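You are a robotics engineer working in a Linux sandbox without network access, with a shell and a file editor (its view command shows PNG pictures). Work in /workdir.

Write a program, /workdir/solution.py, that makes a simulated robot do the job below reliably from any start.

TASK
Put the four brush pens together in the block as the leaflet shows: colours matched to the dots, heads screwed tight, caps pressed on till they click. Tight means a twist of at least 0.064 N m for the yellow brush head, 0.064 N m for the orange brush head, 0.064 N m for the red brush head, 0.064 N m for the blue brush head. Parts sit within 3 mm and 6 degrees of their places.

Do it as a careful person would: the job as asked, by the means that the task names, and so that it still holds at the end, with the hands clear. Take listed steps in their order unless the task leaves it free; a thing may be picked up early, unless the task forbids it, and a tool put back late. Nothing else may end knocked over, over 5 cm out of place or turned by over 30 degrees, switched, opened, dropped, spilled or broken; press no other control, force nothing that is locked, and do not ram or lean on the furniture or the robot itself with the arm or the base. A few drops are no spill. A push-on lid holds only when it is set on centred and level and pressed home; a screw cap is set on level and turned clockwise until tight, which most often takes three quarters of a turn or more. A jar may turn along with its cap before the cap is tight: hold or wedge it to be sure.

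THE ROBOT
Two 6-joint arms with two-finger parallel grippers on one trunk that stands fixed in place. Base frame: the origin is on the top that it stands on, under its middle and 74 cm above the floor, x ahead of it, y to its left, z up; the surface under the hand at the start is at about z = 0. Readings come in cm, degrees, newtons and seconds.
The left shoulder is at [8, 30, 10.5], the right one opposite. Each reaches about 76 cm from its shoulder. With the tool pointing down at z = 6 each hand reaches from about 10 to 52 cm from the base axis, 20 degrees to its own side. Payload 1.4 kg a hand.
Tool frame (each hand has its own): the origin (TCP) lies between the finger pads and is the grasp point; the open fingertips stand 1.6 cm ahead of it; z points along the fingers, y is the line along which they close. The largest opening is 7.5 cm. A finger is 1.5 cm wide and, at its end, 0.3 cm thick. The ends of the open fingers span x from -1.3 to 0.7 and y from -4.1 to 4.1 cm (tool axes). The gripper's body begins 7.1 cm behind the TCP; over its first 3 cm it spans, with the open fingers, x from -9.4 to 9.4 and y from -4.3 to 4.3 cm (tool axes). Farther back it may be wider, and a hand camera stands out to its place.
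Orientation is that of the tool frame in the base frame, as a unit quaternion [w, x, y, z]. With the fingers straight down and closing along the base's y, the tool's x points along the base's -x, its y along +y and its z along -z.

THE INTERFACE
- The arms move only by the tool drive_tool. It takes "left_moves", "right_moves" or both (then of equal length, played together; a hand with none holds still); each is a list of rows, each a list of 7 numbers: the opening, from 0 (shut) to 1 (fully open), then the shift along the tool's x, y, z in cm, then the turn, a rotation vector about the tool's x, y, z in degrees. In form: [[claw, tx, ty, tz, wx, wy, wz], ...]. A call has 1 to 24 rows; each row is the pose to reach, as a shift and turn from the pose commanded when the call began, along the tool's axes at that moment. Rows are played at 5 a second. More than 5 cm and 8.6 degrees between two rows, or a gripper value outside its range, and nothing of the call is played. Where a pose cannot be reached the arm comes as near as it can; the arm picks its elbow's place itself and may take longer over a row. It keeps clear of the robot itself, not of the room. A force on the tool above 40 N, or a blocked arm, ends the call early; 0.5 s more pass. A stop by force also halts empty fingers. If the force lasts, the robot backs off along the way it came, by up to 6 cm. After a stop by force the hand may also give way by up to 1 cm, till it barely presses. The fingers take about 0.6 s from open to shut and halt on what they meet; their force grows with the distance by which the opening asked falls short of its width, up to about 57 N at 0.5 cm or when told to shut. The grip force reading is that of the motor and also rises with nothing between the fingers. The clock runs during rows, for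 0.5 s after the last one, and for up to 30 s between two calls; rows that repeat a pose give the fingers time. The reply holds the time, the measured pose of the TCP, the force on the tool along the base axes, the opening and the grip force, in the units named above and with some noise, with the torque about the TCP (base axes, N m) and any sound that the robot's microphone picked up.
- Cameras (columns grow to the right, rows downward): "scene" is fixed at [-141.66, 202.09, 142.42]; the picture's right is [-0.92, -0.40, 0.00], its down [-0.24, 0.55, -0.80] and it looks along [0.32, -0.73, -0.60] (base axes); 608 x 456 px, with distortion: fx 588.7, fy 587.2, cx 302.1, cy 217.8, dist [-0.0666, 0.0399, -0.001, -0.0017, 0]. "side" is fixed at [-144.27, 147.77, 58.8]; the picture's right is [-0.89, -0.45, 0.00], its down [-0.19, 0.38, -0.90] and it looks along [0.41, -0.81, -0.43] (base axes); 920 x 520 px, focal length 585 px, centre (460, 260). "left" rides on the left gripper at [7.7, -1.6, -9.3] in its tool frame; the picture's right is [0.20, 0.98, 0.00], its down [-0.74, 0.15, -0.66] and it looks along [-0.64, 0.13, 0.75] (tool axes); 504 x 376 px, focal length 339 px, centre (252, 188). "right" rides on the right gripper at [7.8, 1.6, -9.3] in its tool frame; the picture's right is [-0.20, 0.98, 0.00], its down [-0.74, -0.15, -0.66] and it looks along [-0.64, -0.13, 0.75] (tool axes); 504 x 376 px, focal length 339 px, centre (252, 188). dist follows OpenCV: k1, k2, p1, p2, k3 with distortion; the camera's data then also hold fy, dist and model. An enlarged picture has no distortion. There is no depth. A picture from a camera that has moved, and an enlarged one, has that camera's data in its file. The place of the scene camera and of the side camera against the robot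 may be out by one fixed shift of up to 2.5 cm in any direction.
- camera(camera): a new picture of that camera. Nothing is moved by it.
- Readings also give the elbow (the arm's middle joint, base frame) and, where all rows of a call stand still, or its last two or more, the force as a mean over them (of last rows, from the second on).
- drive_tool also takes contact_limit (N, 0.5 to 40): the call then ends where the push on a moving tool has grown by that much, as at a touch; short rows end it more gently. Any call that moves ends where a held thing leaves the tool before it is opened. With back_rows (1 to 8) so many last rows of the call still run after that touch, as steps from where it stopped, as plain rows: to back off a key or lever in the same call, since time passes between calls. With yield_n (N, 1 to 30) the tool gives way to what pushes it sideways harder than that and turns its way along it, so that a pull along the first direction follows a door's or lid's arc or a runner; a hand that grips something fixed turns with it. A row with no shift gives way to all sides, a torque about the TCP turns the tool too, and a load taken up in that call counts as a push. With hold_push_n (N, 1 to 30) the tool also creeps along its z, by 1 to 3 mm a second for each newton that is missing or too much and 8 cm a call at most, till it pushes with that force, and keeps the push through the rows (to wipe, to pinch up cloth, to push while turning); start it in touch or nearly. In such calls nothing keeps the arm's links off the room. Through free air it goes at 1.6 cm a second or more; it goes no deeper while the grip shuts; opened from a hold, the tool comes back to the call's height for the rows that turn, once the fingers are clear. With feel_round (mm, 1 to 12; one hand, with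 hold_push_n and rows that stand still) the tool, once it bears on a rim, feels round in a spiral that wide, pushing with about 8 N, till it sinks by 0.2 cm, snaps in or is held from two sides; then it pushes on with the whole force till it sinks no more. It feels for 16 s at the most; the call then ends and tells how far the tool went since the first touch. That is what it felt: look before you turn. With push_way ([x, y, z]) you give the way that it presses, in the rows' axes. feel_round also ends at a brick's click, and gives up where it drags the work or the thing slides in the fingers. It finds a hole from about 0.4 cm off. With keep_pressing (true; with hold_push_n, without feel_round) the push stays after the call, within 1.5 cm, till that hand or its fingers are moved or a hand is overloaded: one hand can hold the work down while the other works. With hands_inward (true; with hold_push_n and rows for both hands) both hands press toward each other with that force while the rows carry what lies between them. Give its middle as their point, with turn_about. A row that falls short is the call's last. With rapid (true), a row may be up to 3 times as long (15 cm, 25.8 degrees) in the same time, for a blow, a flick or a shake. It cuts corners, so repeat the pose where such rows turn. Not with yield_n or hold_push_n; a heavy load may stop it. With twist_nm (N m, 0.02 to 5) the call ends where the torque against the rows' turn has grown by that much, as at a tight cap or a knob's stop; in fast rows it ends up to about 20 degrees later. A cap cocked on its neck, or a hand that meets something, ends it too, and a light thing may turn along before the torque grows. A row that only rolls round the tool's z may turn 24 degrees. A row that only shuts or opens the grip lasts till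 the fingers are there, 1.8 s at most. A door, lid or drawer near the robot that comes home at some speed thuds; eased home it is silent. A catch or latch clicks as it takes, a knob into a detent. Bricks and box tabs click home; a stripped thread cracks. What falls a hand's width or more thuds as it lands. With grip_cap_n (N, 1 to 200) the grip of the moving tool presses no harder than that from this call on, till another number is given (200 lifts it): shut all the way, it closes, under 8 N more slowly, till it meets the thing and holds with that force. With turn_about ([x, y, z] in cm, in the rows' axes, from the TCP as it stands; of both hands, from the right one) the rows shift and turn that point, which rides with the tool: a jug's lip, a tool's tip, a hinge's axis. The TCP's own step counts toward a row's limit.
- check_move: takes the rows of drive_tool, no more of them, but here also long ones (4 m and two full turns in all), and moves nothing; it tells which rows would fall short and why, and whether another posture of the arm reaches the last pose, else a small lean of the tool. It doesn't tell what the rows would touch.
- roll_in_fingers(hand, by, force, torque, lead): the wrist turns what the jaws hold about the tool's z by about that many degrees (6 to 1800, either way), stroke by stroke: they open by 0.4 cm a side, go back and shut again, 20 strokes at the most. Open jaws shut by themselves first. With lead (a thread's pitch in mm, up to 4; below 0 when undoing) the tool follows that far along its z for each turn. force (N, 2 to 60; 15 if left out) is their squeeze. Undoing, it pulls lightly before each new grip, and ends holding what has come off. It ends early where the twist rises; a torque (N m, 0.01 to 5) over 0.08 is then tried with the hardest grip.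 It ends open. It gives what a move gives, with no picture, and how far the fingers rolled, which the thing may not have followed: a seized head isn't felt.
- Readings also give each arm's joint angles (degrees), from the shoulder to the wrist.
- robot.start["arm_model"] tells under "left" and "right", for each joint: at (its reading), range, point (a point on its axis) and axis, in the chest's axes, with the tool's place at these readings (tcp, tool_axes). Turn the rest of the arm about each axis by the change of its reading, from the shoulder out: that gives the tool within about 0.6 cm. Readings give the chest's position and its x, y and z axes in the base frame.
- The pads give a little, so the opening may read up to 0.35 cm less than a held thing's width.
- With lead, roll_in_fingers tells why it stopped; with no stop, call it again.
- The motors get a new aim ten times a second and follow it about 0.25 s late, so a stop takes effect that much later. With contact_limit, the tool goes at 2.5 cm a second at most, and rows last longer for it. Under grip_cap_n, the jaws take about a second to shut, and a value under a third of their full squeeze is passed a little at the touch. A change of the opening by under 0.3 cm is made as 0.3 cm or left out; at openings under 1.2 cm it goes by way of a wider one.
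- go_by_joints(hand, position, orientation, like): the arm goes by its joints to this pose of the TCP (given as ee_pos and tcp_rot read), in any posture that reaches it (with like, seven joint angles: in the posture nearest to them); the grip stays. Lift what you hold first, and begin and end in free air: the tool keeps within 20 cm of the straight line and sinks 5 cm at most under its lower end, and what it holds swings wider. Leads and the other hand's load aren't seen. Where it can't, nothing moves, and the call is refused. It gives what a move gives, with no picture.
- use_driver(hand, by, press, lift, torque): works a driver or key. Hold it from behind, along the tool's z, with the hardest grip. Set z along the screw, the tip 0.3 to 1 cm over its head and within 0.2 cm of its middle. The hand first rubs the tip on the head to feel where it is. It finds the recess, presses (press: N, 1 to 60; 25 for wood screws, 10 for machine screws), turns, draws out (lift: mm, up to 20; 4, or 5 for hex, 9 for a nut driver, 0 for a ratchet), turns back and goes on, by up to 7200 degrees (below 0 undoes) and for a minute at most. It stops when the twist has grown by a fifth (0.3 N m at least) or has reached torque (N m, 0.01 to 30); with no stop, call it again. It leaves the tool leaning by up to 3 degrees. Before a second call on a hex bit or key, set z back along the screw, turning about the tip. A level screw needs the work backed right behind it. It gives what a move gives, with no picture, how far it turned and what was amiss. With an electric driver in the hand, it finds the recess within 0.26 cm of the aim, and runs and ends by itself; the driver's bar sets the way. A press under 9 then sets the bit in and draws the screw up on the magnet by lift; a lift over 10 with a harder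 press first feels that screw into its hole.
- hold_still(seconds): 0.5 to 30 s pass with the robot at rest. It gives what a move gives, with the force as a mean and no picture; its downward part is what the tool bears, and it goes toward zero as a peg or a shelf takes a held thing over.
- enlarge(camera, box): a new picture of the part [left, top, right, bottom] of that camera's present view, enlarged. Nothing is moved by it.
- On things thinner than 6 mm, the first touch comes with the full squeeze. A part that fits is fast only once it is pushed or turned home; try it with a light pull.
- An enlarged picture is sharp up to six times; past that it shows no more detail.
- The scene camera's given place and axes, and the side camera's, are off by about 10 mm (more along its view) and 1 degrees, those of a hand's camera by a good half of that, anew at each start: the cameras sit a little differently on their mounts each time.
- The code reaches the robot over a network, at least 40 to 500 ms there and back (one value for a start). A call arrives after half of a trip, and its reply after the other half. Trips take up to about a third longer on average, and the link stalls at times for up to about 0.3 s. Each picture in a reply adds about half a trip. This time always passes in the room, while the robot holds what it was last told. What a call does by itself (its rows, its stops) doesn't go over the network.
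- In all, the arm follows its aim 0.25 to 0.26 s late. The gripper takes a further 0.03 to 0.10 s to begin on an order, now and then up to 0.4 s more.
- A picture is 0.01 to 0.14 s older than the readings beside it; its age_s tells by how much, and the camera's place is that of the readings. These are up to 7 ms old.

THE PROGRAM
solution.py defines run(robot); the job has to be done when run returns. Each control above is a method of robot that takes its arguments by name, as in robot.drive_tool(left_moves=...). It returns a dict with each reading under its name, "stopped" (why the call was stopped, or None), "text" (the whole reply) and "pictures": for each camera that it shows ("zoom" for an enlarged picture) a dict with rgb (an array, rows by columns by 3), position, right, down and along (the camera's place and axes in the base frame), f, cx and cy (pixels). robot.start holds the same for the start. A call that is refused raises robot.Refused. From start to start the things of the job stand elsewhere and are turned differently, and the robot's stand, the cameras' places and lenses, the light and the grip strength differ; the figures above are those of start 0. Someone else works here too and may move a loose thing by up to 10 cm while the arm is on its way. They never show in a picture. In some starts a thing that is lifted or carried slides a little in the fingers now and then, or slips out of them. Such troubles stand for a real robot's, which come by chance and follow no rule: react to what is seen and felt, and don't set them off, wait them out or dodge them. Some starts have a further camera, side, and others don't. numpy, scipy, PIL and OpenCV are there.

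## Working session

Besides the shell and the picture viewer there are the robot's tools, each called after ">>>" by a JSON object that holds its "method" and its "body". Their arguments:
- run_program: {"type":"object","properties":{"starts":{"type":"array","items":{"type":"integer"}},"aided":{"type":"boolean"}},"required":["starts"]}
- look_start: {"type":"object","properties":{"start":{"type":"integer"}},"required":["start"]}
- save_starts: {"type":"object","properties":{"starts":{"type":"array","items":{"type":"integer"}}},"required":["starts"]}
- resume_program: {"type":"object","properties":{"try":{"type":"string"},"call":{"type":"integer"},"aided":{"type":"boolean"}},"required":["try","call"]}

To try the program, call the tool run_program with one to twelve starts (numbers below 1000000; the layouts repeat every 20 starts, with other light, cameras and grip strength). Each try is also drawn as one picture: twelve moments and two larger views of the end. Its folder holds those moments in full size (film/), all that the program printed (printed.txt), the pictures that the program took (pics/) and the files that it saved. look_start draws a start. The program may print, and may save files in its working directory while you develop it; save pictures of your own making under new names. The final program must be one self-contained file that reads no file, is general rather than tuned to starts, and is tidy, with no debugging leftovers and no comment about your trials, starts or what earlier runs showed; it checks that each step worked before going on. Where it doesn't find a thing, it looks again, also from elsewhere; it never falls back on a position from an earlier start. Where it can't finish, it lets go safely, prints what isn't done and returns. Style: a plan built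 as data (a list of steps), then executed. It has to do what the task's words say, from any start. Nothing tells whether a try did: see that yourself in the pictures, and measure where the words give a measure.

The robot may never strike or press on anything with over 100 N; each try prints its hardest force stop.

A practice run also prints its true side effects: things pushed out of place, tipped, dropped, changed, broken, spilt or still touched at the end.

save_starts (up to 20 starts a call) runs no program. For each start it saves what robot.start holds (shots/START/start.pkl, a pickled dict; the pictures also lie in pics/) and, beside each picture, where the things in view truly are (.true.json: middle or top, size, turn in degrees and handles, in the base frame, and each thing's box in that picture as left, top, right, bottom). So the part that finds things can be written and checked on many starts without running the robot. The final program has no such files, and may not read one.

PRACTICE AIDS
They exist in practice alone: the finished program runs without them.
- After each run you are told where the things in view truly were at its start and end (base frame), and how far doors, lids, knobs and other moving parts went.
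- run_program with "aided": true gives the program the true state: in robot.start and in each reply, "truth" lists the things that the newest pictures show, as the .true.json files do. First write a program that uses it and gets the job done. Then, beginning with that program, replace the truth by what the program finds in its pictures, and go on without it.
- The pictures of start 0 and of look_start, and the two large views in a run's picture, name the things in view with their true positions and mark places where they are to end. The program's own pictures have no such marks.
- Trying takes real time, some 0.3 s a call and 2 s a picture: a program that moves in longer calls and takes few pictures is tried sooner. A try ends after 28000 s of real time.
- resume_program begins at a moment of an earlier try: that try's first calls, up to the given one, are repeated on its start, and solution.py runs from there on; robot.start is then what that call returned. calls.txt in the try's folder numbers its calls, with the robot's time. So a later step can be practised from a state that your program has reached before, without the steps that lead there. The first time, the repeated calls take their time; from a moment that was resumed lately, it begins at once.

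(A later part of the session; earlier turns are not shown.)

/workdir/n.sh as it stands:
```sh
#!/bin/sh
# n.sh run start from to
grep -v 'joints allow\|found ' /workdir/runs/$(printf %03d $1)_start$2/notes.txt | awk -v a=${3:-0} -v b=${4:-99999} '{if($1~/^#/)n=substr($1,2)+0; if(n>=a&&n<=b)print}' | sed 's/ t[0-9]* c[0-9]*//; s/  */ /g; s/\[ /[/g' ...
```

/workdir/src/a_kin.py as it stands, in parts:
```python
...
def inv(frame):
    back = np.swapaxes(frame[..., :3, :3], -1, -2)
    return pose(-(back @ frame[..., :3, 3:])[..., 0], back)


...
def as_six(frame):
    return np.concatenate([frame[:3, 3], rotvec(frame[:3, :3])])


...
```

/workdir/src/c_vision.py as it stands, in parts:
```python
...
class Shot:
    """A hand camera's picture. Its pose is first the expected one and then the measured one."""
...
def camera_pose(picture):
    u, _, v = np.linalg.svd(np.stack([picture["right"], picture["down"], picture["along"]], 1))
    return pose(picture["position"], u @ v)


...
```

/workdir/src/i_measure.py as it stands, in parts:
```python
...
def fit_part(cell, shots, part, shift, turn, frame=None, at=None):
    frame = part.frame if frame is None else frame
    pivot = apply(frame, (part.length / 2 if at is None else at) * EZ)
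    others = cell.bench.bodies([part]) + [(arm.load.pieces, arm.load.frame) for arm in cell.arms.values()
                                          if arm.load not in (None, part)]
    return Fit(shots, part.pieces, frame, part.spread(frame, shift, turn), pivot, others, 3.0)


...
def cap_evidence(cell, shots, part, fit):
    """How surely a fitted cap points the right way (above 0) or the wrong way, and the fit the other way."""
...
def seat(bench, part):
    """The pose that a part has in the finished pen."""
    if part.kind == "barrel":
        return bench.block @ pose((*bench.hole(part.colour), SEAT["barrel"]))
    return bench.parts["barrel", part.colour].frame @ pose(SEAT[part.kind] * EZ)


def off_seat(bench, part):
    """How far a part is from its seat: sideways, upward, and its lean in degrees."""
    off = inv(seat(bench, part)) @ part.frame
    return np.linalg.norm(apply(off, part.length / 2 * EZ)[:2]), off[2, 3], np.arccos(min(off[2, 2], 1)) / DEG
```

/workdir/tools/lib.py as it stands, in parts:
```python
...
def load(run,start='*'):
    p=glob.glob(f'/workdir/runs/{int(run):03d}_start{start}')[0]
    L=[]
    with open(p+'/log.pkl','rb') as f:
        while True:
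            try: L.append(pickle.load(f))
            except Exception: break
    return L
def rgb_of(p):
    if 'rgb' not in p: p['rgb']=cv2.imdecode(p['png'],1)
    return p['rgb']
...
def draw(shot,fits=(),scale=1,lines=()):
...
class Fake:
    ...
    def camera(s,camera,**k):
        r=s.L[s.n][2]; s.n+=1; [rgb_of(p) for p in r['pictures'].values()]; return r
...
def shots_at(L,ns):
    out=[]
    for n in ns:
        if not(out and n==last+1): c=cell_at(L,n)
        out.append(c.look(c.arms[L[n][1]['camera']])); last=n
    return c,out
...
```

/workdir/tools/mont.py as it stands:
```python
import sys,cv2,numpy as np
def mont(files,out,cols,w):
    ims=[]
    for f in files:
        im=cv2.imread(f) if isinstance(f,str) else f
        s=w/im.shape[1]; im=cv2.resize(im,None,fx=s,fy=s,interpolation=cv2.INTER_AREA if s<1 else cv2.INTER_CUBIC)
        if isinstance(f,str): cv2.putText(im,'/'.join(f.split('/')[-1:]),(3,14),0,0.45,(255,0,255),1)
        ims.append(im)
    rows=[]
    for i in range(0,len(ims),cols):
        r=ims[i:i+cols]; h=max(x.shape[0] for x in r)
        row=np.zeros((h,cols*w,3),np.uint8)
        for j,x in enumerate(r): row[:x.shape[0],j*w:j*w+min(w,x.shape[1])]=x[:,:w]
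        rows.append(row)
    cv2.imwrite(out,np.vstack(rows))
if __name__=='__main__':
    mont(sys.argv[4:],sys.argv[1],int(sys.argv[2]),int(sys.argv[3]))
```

View /workdir/view/a.png

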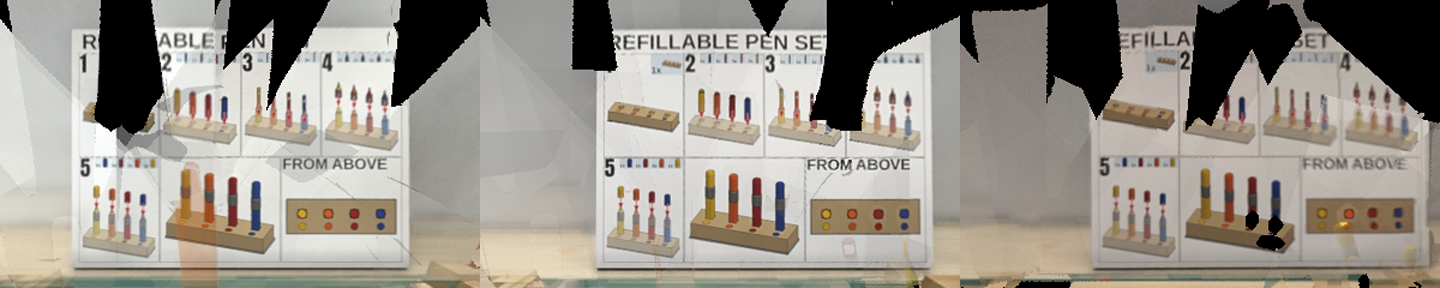

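View /workdir/runs/015_start1/film.png

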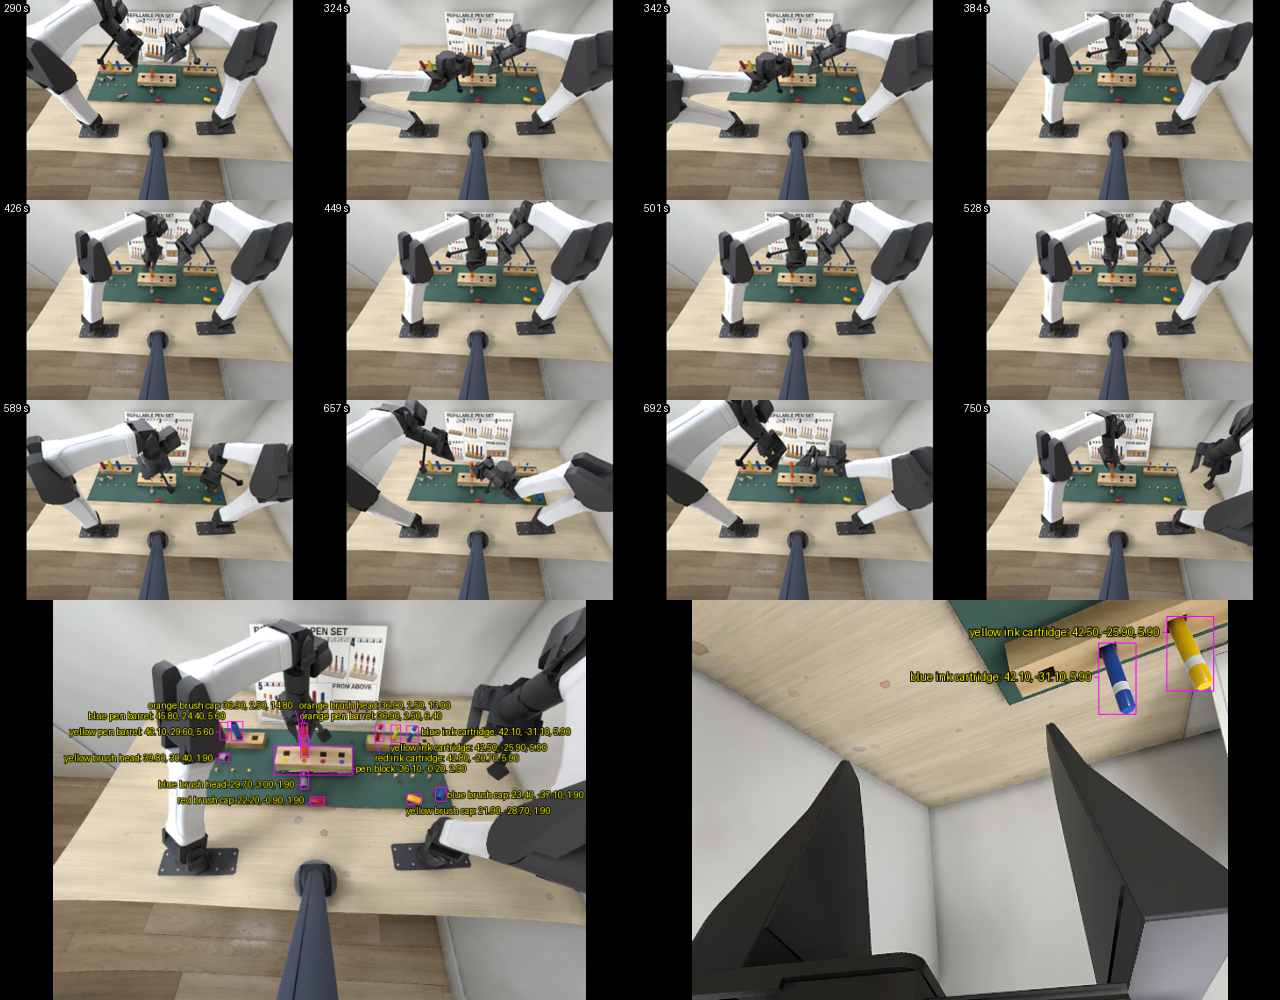

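```bash
cd /workdir && cat > /tmp/q.py <<'E'
exec(open('/workdir/tools/lib.py').read())
for run in (12,13,15):
    L=load(run,1); last=None
    for i,(n,k,r) in enumerate(L):
        T={t['name']:t for t in r.get('truth') or []}
        if 'orange pen barrel' in T:
            t=T['orange pen barrel']; b=T.get('pen block',{})
            s=(t['centre'],t['yaw'],t['tilt'],b.get('yaw'),b.get('centre'))
            if s[:3]!=last: print(run,i,*s)
            last=s[:3]
print([x for x in L if x[0]=='drive_tool'][-3][2]['text'])
print([x for x in L if x[0]=='drive_tool'][-3][2].keys())
E
python /tmp/q.py; tail -n 2 runs/012_start*/notes.txt | cut -c1-150; grep -n STATE runs/012_start1/notes.txt
```

```text
12 0 [45.4, 19.2, 5.6] -94.0 0 None None
12 53 [45.4, 19.2, 5.6] -93.0 1 None None
12 54 [45.4, 19.1, 9.1] -93.0 1 None None
12 55 [45.4, 19.1, 10.1] -93.0 1 None None
12 56 [37.0, 2.5, 10.2] -94.0 1 None None
12 57 [37.0, 2.6, 10.2] -94.0 1 None None
12 60 [36.8, 2.5, 10.2] -94.0 1 None None
12 61 [36.8, 2.4, 9.6] -94.0 1 None None
12 62 [36.9, 2.4, 9.8] -94.0 2 None None
12 63 [36.9, 2.5, 9.6] -94.0 1 None None
12 64 [37.0, 2.3, 10.0] -94.0 2 None None
12 65 [36.9, 2.5, 9.7] -94.0 2 None None
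12 66 [37.0, 2.5, 9.8] -94.0 2 None None
12 67 [36.8, 2.6, 9.6] -94.0 2 None None
12 68 [36.7, 2.7, 9.2] -94.0 1 None None
12 69 [36.8, 2.6, 9.1] -93.0 1 None None
12 70 [36.8, 2.6, 8.8] -93.0 1 None None
12 71 [36.8, 2.6, 8.5] -93.0 1 None None
12 74 [36.8, 2.6, 8.4] -93.0 2 None None
12 75 [36.8, 2.6, 8.1] -93.0 2 None None
12 76 [36.8, 2.6, 7.8] -93.0 2 None None
12 77 [36.8, 2.6, 7.7] -93.0 2 None None
12 78 [36.8, 2.6, 7.5] -93.0 2 None None
12 79 [36.8, 2.6, 7.3] -93.0 2 None None
12 80 [36.8, 2.6, 6.9] -93.0 2 None None
12 81 [36.8, 2.6, 6.8] -93.0 2 None None
12 82 [36.8, 2.6, 6.7] -93.0 2 None None
12 84 [36.8, 2.6, 6.6] -94.0 2 None None
12 86 [36.9, 2.5, 6.4] -94.0 0 None None
12 116 [36.9, 2.5, 6.4] -94.0 1 None None
12 117 [36.9, 2.6, 6.4] -94.0 0 None None
12 118 [37.0, 2.6, 6.4] -94.0 1 None None
12 121 [37.0, 2.6, 6.4] -94.0 2 None None
12 122 [36.9, 2.5, 6.4] -94.0 1 None None
12 123 [36.8, 2.5, 6.4] -94.0 2 None None
12 126 [36.8, 2.5, 6.4] -94.0 1 None None
12 141 [36.9, 2.5, 6.4] -94.0 0 None None
12 158 [36.9, 2.5, 6.4] -94.0 1 None None
12 159 [36.9, 2.5, 6.4] -94.0 0 None None
12 167 [36.9, 2.5, 6.3] -94.0 1 None None
12 168 [36.9, 2.5, 6.3] -94.0 0 None None
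12 176 [36.9, 2.5, 6.4] -94.0 0 None None
12 198 [36.9, 2.4, 6.4] -94.0 3 None None
12 200 [36.9, 2.5, 6.4] -94.0 0 None None
13 0 [36.9, 2.5, 6.4] -94.0 0 None None
13 31 [37.0, 2.5, 6.4] -94.0 2 None None
13 34 [36.9, 2.5, 6.4] -94.0 0 None None
13 47 [36.9, 2.5, 6.4] -94.0 1 None None
13 48 [37.0, 2.4, 6.4] -94.0 2 None None
13 50 [37.0, 2.5, 6.4] -94.0 2 None None
13 51 [36.9, 2.5, 6.4] -94.0 0 None None
13 52 [36.9, 2.6, 6.4] -94.0 0 None None
13 62 [36.9, 2.6, 6.4] -93.0 0 None None
13 63 [36.9, 2.5, 6.4] -96.0 0 None None
13 70 [36.9, 2.6, 6.4] -95.0 1 None None
13 71 [36.9, 2.6, 6.4] -96.0 1 None None
13 74 [36.9, 2.5, 6.4] -96.0 0 None None
13 78 [36.9, 2.6, 6.5] -95.0 0 None None
13 79 [36.9, 2.5, 6.4] -96.0 0 None None
13 87 [36.9, 2.6, 6.4] -96.0 0 None None
13 88 [36.9, 2.5, 6.4] -96.0 0 None None
13 95 [36.9, 2.6, 6.4] -96.0 0 None None
13 96 [36.9, 2.5, 6.4] -96.0 0 None None
13 102 [36.9, 2.6, 6.5] -94.0 1 None None
13 103 [36.9, 2.5, 6.4] -96.0 0 None None
13 110 [36.9, 2.6, 6.4] -95.0 0 None None
13 111 [36.9, 2.5, 6.4] -96.0 0 None None
15 0 [36.9, 2.5, 6.4] -96.0 0 None None
15 4 [36.9, 2.5, 6.4] -93.0 0 None None
15 5 [36.9, 2.5, 6.5] -96.0 0 None None
15 6 [36.9, 2.5, 6.4] -96.0 0 None None
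15 8 [36.9, 2.6, 6.4] -96.0 0 None None
15 9 [36.9, 2.5, 6.4] -96.0 0 None None
15 13 [36.9, 2.6, 6.4] -94.0 1 None None
15 14 [36.9, 2.6, 6.4] -96.0 1 None None
15 15 [36.9, 2.5, 6.4] -96.0 1 None None
15 16 [36.9, 2.5, 6.4] -96.0 0 None None
15 17 [36.9, 2.5, 6.4] -97.0 0 None None
15 18 [36.9, 2.5, 6.4] -96.0 0 None None
15 23 [36.9, 2.5, 6.4] -97.0 0 None None
15 27 [36.9, 2.5, 6.4] -96.0 0 None None
15 31 [36.9, 2.6, 6.4] -94.0 1 None None
15 32 [36.9, 2.5, 6.4] -97.0 0 None None
15 36 [36.9, 2.5, 6.4] -96.0 0 None None
15 41 [36.9, 2.5, 6.4] -97.0 0 None None
15 45 [36.9, 2.5, 6.4] -96.0 0 None None
15 87 [36.9, 2.6, 6.4] -95.0 1 None None
15 89 [36.9, 2.6, 6.4] -94.0 1 None None
15 93 [36.9, 2.6, 6.4] -94.0 0 None None
15 95 [36.9, 2.5, 6.4] -94.0 0 None None
15 97 [36.9, 2.6, 6.4] -94.0 0 None None
15 121 [36.9, 2.5, 6.4] -94.0 0 None None
15 122 [37.0, 2.5, 6.4] -94.0 1 None None
15 123 [37.0, 2.5, 6.4] -94.0 2 None None
15 124 [36.9, 2.5, 6.4] -94.0 1 None None
15 125 [36.9, 2.6, 6.4] -94.0 0 None None
15 128 [36.9, 2.5, 6.4] -94.0 1 None None
15 129 [36.9, 2.5, 6.4] -94.0 0 None None
15 130 [36.9, 2.5, 6.3] -94.0 0 None None
15 131 [36.9, 2.5, 6.3] -93.0 0 None None
15 132 [36.9, 2.5, 6.3] -93.0 1 None None
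15 134 [36.9, 2.5, 6.3] -94.0 1 None None
15 135 [37.0, 2.5, 6.3] -94.0 1 None None
15 137 [37.0, 2.5, 6.4] -94.0 2 None None
15 138 [36.9, 2.5, 6.4] -94.0 0 None None
15 152 [36.9, 2.6, 6.4] -94.0 1 None None
15 153 [36.9, 2.5, 6.4] -97.0 0 None None
15 157 [36.9, 2.5, 6.4] -96.0 0 None None
15 161 [36.9, 2.6, 6.6] -92.0 0 None None
15 162 [36.9, 2.5, 6.4] -98.0 0 None None
15 164 [36.9, 2.5, 6.4] -97.0 0 None None
15 166 [36.9, 2.5, 6.4] -94.0 0 None None
15 171 [36.9, 2.5, 6.4] -98.0 0 None None
15 174 [36.9, 2.5, 6.4] -97.0 0 None None
15 175 [36.9, 2.5, 6.4] -96.0 0 None None
15 179 [36.9, 2.5, 6.5] -96.0 0 None None
15 180 [36.9, 2.5, 6.4] -98.0 0 None None
15 183 [36.9, 2.5, 6.4] -97.0 0 None None
15 184 [36.9, 2.5, 6.4] -96.0 0 None None
t: 746.0
left_ee_pos: [37.28, 2.55, 12.65]
left_tcp_rot: [0.095, 0.17, 0.981, 0.01]
left_wrist_force: [-0.5, 0.1, 0.2]
left_mean force: [0.66, 0.04, 1.82]
left_wrist_torque: [0.02, 0.03, 0.18]
left_grip_width: 2.0
left_gripper_force: 50.1
left_joint angles: [41.7, 35.4, 0.0, 56.7, 79.2, 96.7, 21.6]
left_elbow: [18.89, 18.51, 32.0]
right_ee_pos: [24.89, -38.03, 21.03]
right_tcp_rot: [0.213, 0.17, 0.961, -0.038]
right_wrist_force: [-0.1, 0.6, -1.5]
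right_mean force: [0.25, 0.2, -1.14]
right_wrist_torque: [0.03, 0.0, 0.02]
right_grip_width: 7.5
right_gripper_force: 0.0
right_joint angles: [-23.5, -24.0, 0.0, 104.3, 74.8, 88.6, -3.2]
right_elbow: [-2.0, -26.5, 34.59]
left joints allow a turn about the tool's z of: [140.0, -100.0]
chest position: [-0.01, -0.01, 10.49]
chest axes: [[1.0, 0.0, 0.0], [0.0, 1.0, 0.0], [0.0, 0.0, 1.0]]
head pan, tilt: [-0.6, 59.6]
dict_keys(['stopped', 'text', 't', 'left_ee_pos', 'left_tcp_rot', 'left_wrist_force', 'left_mean force', 'left_wrist_torque', 'left_grip_width', 'left_gripper_force', 'left_joint angles', 'left_elbow', 'right_ee_pos', 'right_tcp_rot', 'right_wrist_force', 'right_mean force', 'right_wrist_torque', 'right_grip_width', 'right_gripper_force', 'right_joint angles', 'right_elbow', "left joints allow a turn about the tool's z of", 'chest position', 'chest axes', 'head pan, tilt', 'truth', 'pictures'])
==> runs/012_start1/notes.txt <==
<run_path>.Trouble: the orange head is not seen in the fingers


==> runs/012_start14/notes.txt <==
<run_path>.Trouble: the orange head is not seen in the fingers


==> runs/012_start6/notes.txt <==
<run_path>.Slip: the orange head slipped out of the left hand

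17:#44 t83 c13 STATE
45:#89 t145 c15 STATE
85:#145 t229 c17 STATE
114:#182 t290 c19 STATE
```

```bash
cd /workdir && ./n.sh 12 1 90 182 | cut -c1-120; ./n.sh 12 14 100 200 | grep -v steer | cut -c1-120 | awk 'NR%2==0 || !/push /'
```

```text
#92 settle [-0.16 0.08 -0.1 ]
#94 settle [0.04 -0.3 -0.06]
#98 grip orange cartridge 1.08 [-0.87 0.19 0.21] [0.05 -0.02 0.06] [0.08 0.06 -0. ]
#106 pen orange barrel 0.90 76 [-0.03 0.01 -0.05 -0.01 -0.11 -7.38]
#106 gauge orange cartridge 0.85 194 [-0.09 -0.01 -0.04 -0.15 0.71]
#106 line up orange cartridge err[-0.01 -0.13 0.03] tilt3 [0.38 -0.08 0.13 -0.62 -2.75 -0.11]
#108 settle [-0.08 0.02 -0.19]
#110 settle [0.14 0.15 0.14]
#112 settle [-0.04 0.06 -0.07]
#115 lower 8.25 [-0.08 -0.26 -0.03] [0.4 1.2 1.3] 1.10
#116 lower 8.00 [-0.1 -0.32 0.06] [0.6 2.4 0.5] 1.10
#117 lower 7.75 [-0.01 -0.21 0.27] [-0.1 1.5 1.3] 1.10
#118 lower 7.50 [0.1 -0.11 0.48] [0.3 1.5 1.9] 1.10
#120 pen orange barrel 0.91 64 [-0.01 -0.02 -0.02 -0.01 1.01 -6.66]
#120 gauge orange cartridge 0.81 180 [0.07 -0.02 0. -0.12 -0.16]
#120 reached orange cartridge 7.98 [0.07 -0.06 8. ]
#122 push [-0.14 -0.24 7.96] 0.03 2.26 [-0.8 -0.9 -0.9] 1.03
#123 push [-0.2 -0.25 7.94] 0.02 4.55 [0. -0.4 1. ] 1.03
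#124 push [-0.2 -0.27 7.89] 0.05 6.40 [1. -0.9 2.5] 1.03
#125 push [-0.27 -0.25 7.73] 0.16 8.13 [-0.2 0.2 5.2] 1.03
#126 push [-0.22 -0.25 7.49] 0.24 7.84 [0.8 1.8 6.4] 1.03
#127 push [-0.26 -0.21 7. ] 0.49 8.24 [0.1 1.9 7.3] 1.03
#128 push [-0.26 -0.21 6.44] 0.56 8.18 [0.1 1. 7.4] 1.03
#129 push [-0.17 -0.17 5.97] 0.47 8.36 [1.6 -0.4 7.7] 1.03
#130 push [-0.19 -0.21 5.33] 0.64 8.94 [1.1 0.6 7.5] 1.03
#131 push [-0.2 -0.22 4.72] 0.61 8.76 [1. 0.5 7.1] 1.03
#132 push [-0.18 -0.21 4.06] 0.66 8.71 [1.3 0.9 6.6] 1.03
#133 push [-0.15 -0.2 3.56] 0.50 8.44 [0.7 0.3 6.6] 1.03
#134 push [-0.15 -0.19 2.92] 0.64 8.90 [1.4 1. 6.7] 1.03
#135 push [-0.16 -0.21 2.28] 0.64 8.72 [1.5 0.8 7.2] 1.03
#136 push [-0.14 -0.24 1.97] 0.31 8.54 [0.6 0.3 6.8] 1.03
#137 push [-0.16 -0.19 1.66] 0.31 8.50 [1.5 0.1 6.6] 1.03
#138 push [-0.17 -0.2 1.44] 0.22 8.44 [0.3 0.6 7.6] 1.03
#139 push [-0.17 -0.18 1.07] 0.37 8.81 [0.6 0.5 5.8] 1.03
#140 push [-0.18 -0.16 0.93] 0.14 8.49 [0. 0.1 6.3] 1.03
#141 pushed 1.08
#145 pen orange barrel 0.87 114 [-0.05 -0.08 0.01 0.32 -0.09 -6.34]
#145 placed orange cartridge err[-0.06 -0.06 0.13] tilt0 0.77 60 [0.02 1.11 0.83]
#145 STATE
#145 press orange cartridge left 15.00 1.84 0.60
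#149 settle [0.09 -0.1 -0.12]
#151 settle [-0.01 0.11 -0.09]
#153 settle [0.16 -0.23 0.23]
#156 lower 1.34 [-0.2 0.13 -0.13] [1.6 -1.1 0.5] -0.30
#157 lower 1.06 [-0.2 0.19 0. ] [2.8 -2.8 4.2] -0.30
#158 lower 0.78 [-0.17 0.1 0.23] [0.8 -1.9 6.3] -0.30
#158 touch 1.01
#159 push [-0.23 0.19 0.87] 0.15 4.00 [1.4 -1.3 7. ] 0.00
#160 push [-0.22 0.16 0.79] 0.08 5.03 [-1.2 1.1 4.7] 0.00
#161 push [-0.24 0.23 0.62] 0.17 9.03 [-0.9 1.4 4.7] 0.00
#162 push [-0.31 0.23 0.24] 0.37 8.87 [0.5 0.5 6.6] 0.00
#163 push [-0.3 0.17 0.06] 0.18 8.20 [1.6 -0.8 11.6] 0.00
#164 push [-0.29 0.15 0.01] 0.06 10.46 [0.3 0.4 15.1] 0.00
#165 push [-0.32 0.16 -0.03] 0.04 14.46 [-0.1 0.7 15.2] 0.00
#166 push [-0.27 0.17 -0.05] 0.02 17.37 [-1.4 -0.6 16.5] 0.00
#167 push [-0.38 0.18 -0.09] 0.03 20.38 [0.3 0.3 20.3] 0.00
#168 push [-0.39 0.17 -0.17] 0.08 23.19 [0.4 0. 21.4] 0.00
#169 push [-0.42 0.23 -0.29] 0.12 23.56 [-0.5 1.1 23.5] 0.00
#170 push [-0.45 0.21 -0.37] 0.08 24.35 [-1.2 0.6 24.8] 0.00
#171 push [-0.45 0.15 -0.54] 0.17 27.35 [-1.3 1.8 24.7] 0.00
#172 push [-0.47 0.17 -0.75] 0.21 27.15 [0.3 0.4 27.2] 0.00
#173 push [-0.43 0.18 -0.81] 0.07 28.89 [-1.5 0.9 28.8] 0.00
#174 push [-0.42 0.18 -0.86] 0.04 32.89 [-2.5 1.6 29.4] 0.00
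#175 push [-0.47 0.2 -0.87] 0.01 36.18 [-0.4 0. 34. ] 0.00
#176 pressed 0.03
#182 pen orange barrel 0.92 87 [0.03 0.02 -0.01 -0.05 0.07 -2.2 ]
#182 placed orange cartridge err[0.01 0.02 0.09] tilt0 1.00 31 [0.03 0.3 0.58]
#182 STATE
#100 pen orange barrel 0.76 61 [-0.02 0.07 -0.02 -0.07 -0.13 -2.5 ]
#100 gauge orange cartridge 0.71 161 [0.01 0.01 -0.04 -0.2 1.81]
#100 line up orange cartridge err[-0.06 0. -0.08] tilt3 [0.65 0.18 0.08 0.59 -2.82 0.16]
#102 settle [0.09 -0.07 -0.05]
#104 settle [-0.04 0.11 0.08]
#106 settle [0.07 -0.07 0.03]
#109 lower 8.25 [-0.11 -0.04 0.15] [2.1 0.3 1.1] 1.80
#110 lower 8.00 [-0.14 -0.01 0.14] [0.5 0.4 0.3] 1.80
#111 lower 7.75 [-0.06 0.12 0.24] [1.7 -0.3 1.9] 1.80
#112 lower 7.50 [-0.05 0.21 0.42] [-1.5 -0.7 1.7] 1.80
#114 pen orange barrel 0.78 43 [0.01 0.08 -0.01 -0.95 0.06 -2.28]
#114 gauge orange cartridge 0.68 163 [0.01 -0. 0.02 0.06 1.02]
#114 reached orange cartridge 7.92 [-0.14 -0.05 7.94]
#116 push [-0.01 0.13 7.94] -0.01 1.78 [-1.1 0. 2.7] 1.04
#118 push [-0.03 0.07 7.79] 0.05 4.17 [1.8 0.6 6.1] 1.04
#120 push [0.03 0.01 7.65] 0.04 6.30 [0.7 0.2 7.5] 1.04
#122 push [0.02 -0.04 7.51] 0.04 8.43 [0.3 0.2 8. ] 1.04
#124 push [-0.01 -0.09 6.5 ] 0.71 9.85 [0.2 -0.5 7.9] 1.07
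#126 push [0.02 -0.05 5.16] 0.61 8.76 [0.1 0.1 8. ] 1.04
#128 push [0.06 -0.09 3.8 ] 0.73 8.54 [-0.5 1.4 8.5] 1.07
#130 push [-0.01 0. 2.64] 0.50 7.77 [0.7 -0.6 8.5] 1.04
#132 push [0.04 -0.04 1.76] 0.32 8.34 [-1.6 -0.6 7.5] 1.07
#134 push [-0.01 -0.03 1.22] 0.30 8.49 [0.7 -0.3 9.6] 1.04
#136 pushed 1.12
#140 pen orange barrel 0.83 112 [0.02 0.08 -0.02 -0.09 0.02 -2.29]
#140 placed orange cartridge err[0.02 0.01 0.07] tilt0 0.75 60 [0.02 1.19 0.28]
#140 STATE
#140 press orange cartridge left 10.00 0.43 0.60
#144 settle [-0.02 0.04 -0.03]
#146 settle [0.31 -0.22 0.1 ]
#148 settle [-0.15 0.13 -0.08]
#151 lower 1.41 [-0.11 0.07 0.09] [2.3 -1.1 0.3] -0.60
#152 lower 1.12 [-0.13 0.15 0.12] [1.6 -1.1 0.3] -0.60
#153 lower 0.83 [-0.16 0.2 0.27] [1.1 -1.1 7.9] -0.60
#153 touch 1.10
#154 push [-0.18 0.21 1.05] 0.05 4.00 [-1.5 0.6 5.3] 0.00
#156 push [-0.15 0.18 0.92] 0.04 8.30 [-0.6 0.5 8.7] 0.00
#158 push [-0.27 0.22 0.49] 0.25 10.46 [0. -0.7 8.6] 0.00
#160 push [-0.23 0.27 0.03] 0.13 12.23 [0.1 -0.6 14. ] 0.00
#162 push [-0.25 0.25 -0.08] 0.03 20.23 [0.1 0. 21.2] 0.00
#164 push [-0.31 0.39 -0.16] 0.05 27.22 [-0.1 -1.6 23.1] 0.00
#166 push [-0.38 0.45 -0.34] 0.09 30.23 [0. -0.1 25.8] 0.00
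#168 push [-0.37 0.41 -0.67] 0.17 32.86 [-0.5 -0.2 30.5] 0.00
#169 pressed 0.12
#175 pen orange barrel 0.76 100 [-0.06 -0.04 -0.02 -0.01 -0.02 3.53]
#175 placed orange cartridge err[-0.14 -0.08 0.08] tilt0 0.78 28 [0.02 0.3 0.75]
#175 STATE
#179 inspect orange head err[0.04 -0.02 0.02] tilt90 dir1.00 0.78 167
#179 plan orange head [('left', 0.7), ('right', 0.92)]
#182 settle [0.02 0.01 0.05]
#184 grip orange head 2.07 [0.11 0.07 0.66] [0.01 0.08 0.06] [-0.03 0.04 -0.05]
#189 gauge orange head 0.75 98 [-0.07 -0.06 -0.04 -0.41 -0.57]
#197 inspect orange head err[-0.03 -0.07 0.05] tilt90 dir1.00 0.78 159
#197 plan orange head [('right', 0.92)]
#200 settle [0.08 0.1 0.1 ]
```

```bash
cd /workdir && cat > /tmp/q.py <<'E'
exec(open('/workdir/tools/lib.py').read())
L=load(15,1); ims=[]
Z=[i for i,x in enumerate(L) if x[0]=='enlarge']; print(Z)
for n in [Z[0],Z[3]]+[z for z in Z if 105<z<150]:
    c,(s,)=shots_at(L,[n-1]); P=L[n][2]['pictures']['zoom']; W=list(L[n-1][2]['pictures'].values())[0]; rgb_of(P); arm=c.arms[L[n][1]['camera']]
    if n==Z[0]: print(L[n][1],{k:v for k,v in P.items() if k not in('rgb','png')},P['rgb'].shape,as_six(inv(camera_pose(W))@camera_pose(P)))
    k=2.5*W['f']/P['f']; h,w=P['rgb'].shape[:2]; m=int(w*k); k=m/w
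    Q=dict(P,rgb=cv2.resize(P['rgb'],(m,int(round(h*k))),interpolation=cv2.INTER_LINEAR),f=P['f']*k,cx=P['cx']*k,cy=P['cy']*k)
    z=Shot(Q,np.median(arm.tints,0),s.camera@inv(camera_pose(W))@camera_pose(P)); z.covers=s.covers
    p=c.bench.parts['head' if n<100 else 'cap','orange']
    for sh in (s,z):
        f=fit_part(c,[sh],p,(.1,.1,.5),2.0,seat(c.bench,p)); p.frame=f.frame; print(n,p.name,round(f.match,2),f.count,np.array(off_seat(c.bench,p)))
        if p.kind=='cap': cap_evidence(c,[sh],p,f)
    ims.append(draw(z,[f],1.6))
mont(ims,'/workdir/view/a.png',3,360)
E
python /tmp/q.py
```

```text
[12, 21, 30, 39, 48, 112, 114, 146, 148, 160, 169, 178, 187]
{'camera': 'right', 'box': [208, 92, 298, 182]} {'position': array([ 29.82, -23.58,  22.28]), 'right': array([-0.72,  0.44,  0.54]), 'down': array([0.61, 0.02, 0.79]), 'along': array([ 0.34,  0.9 , -0.29]), 'f': 1417.4, 'cx': 247.8, 'cy': 401.1, 'age_s': 0.022} (376, 504, 3) [0. 0. 0. 0. 0. 0.]
12 orange head 0.84 31 [0.05 0.14 0.34]
12 orange head 0.84 80 [0.04 0.17 1.13]
39 orange head 0.87 33 [0.05 0.11 0.29]
39 orange head 0.89 88 [0.04 0.14 0.95]
112 orange cap 1.0 58 [0.04 0.15 0.48]
cap 1.80 0.09
112 orange cap 1.0 125 [0.08 0.22 0.46]
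cap 2.77 0.14
114 orange cap 0.89 56 [0.07 0.13 0.03]
cap 0.63 0.03
114 orange cap 1.0 68 [0.04 0.01 0.48]
cap 0.40 0.02
146 orange cap 1.0 48 [0.06 0.02 1.4 ]
rough -1 0.02
cap 2.08 0.05
146 orange cap 0.99 98 [0.03 0.02 0.34]
cap 0.82 0.04
148 orange cap 1.0 70 [0.04 0.06 0.41]
cap 1.40 0.07
148 orange cap 0.98 135 [0.03 0.05 0.1 ]
cap 1.62 0.08
```

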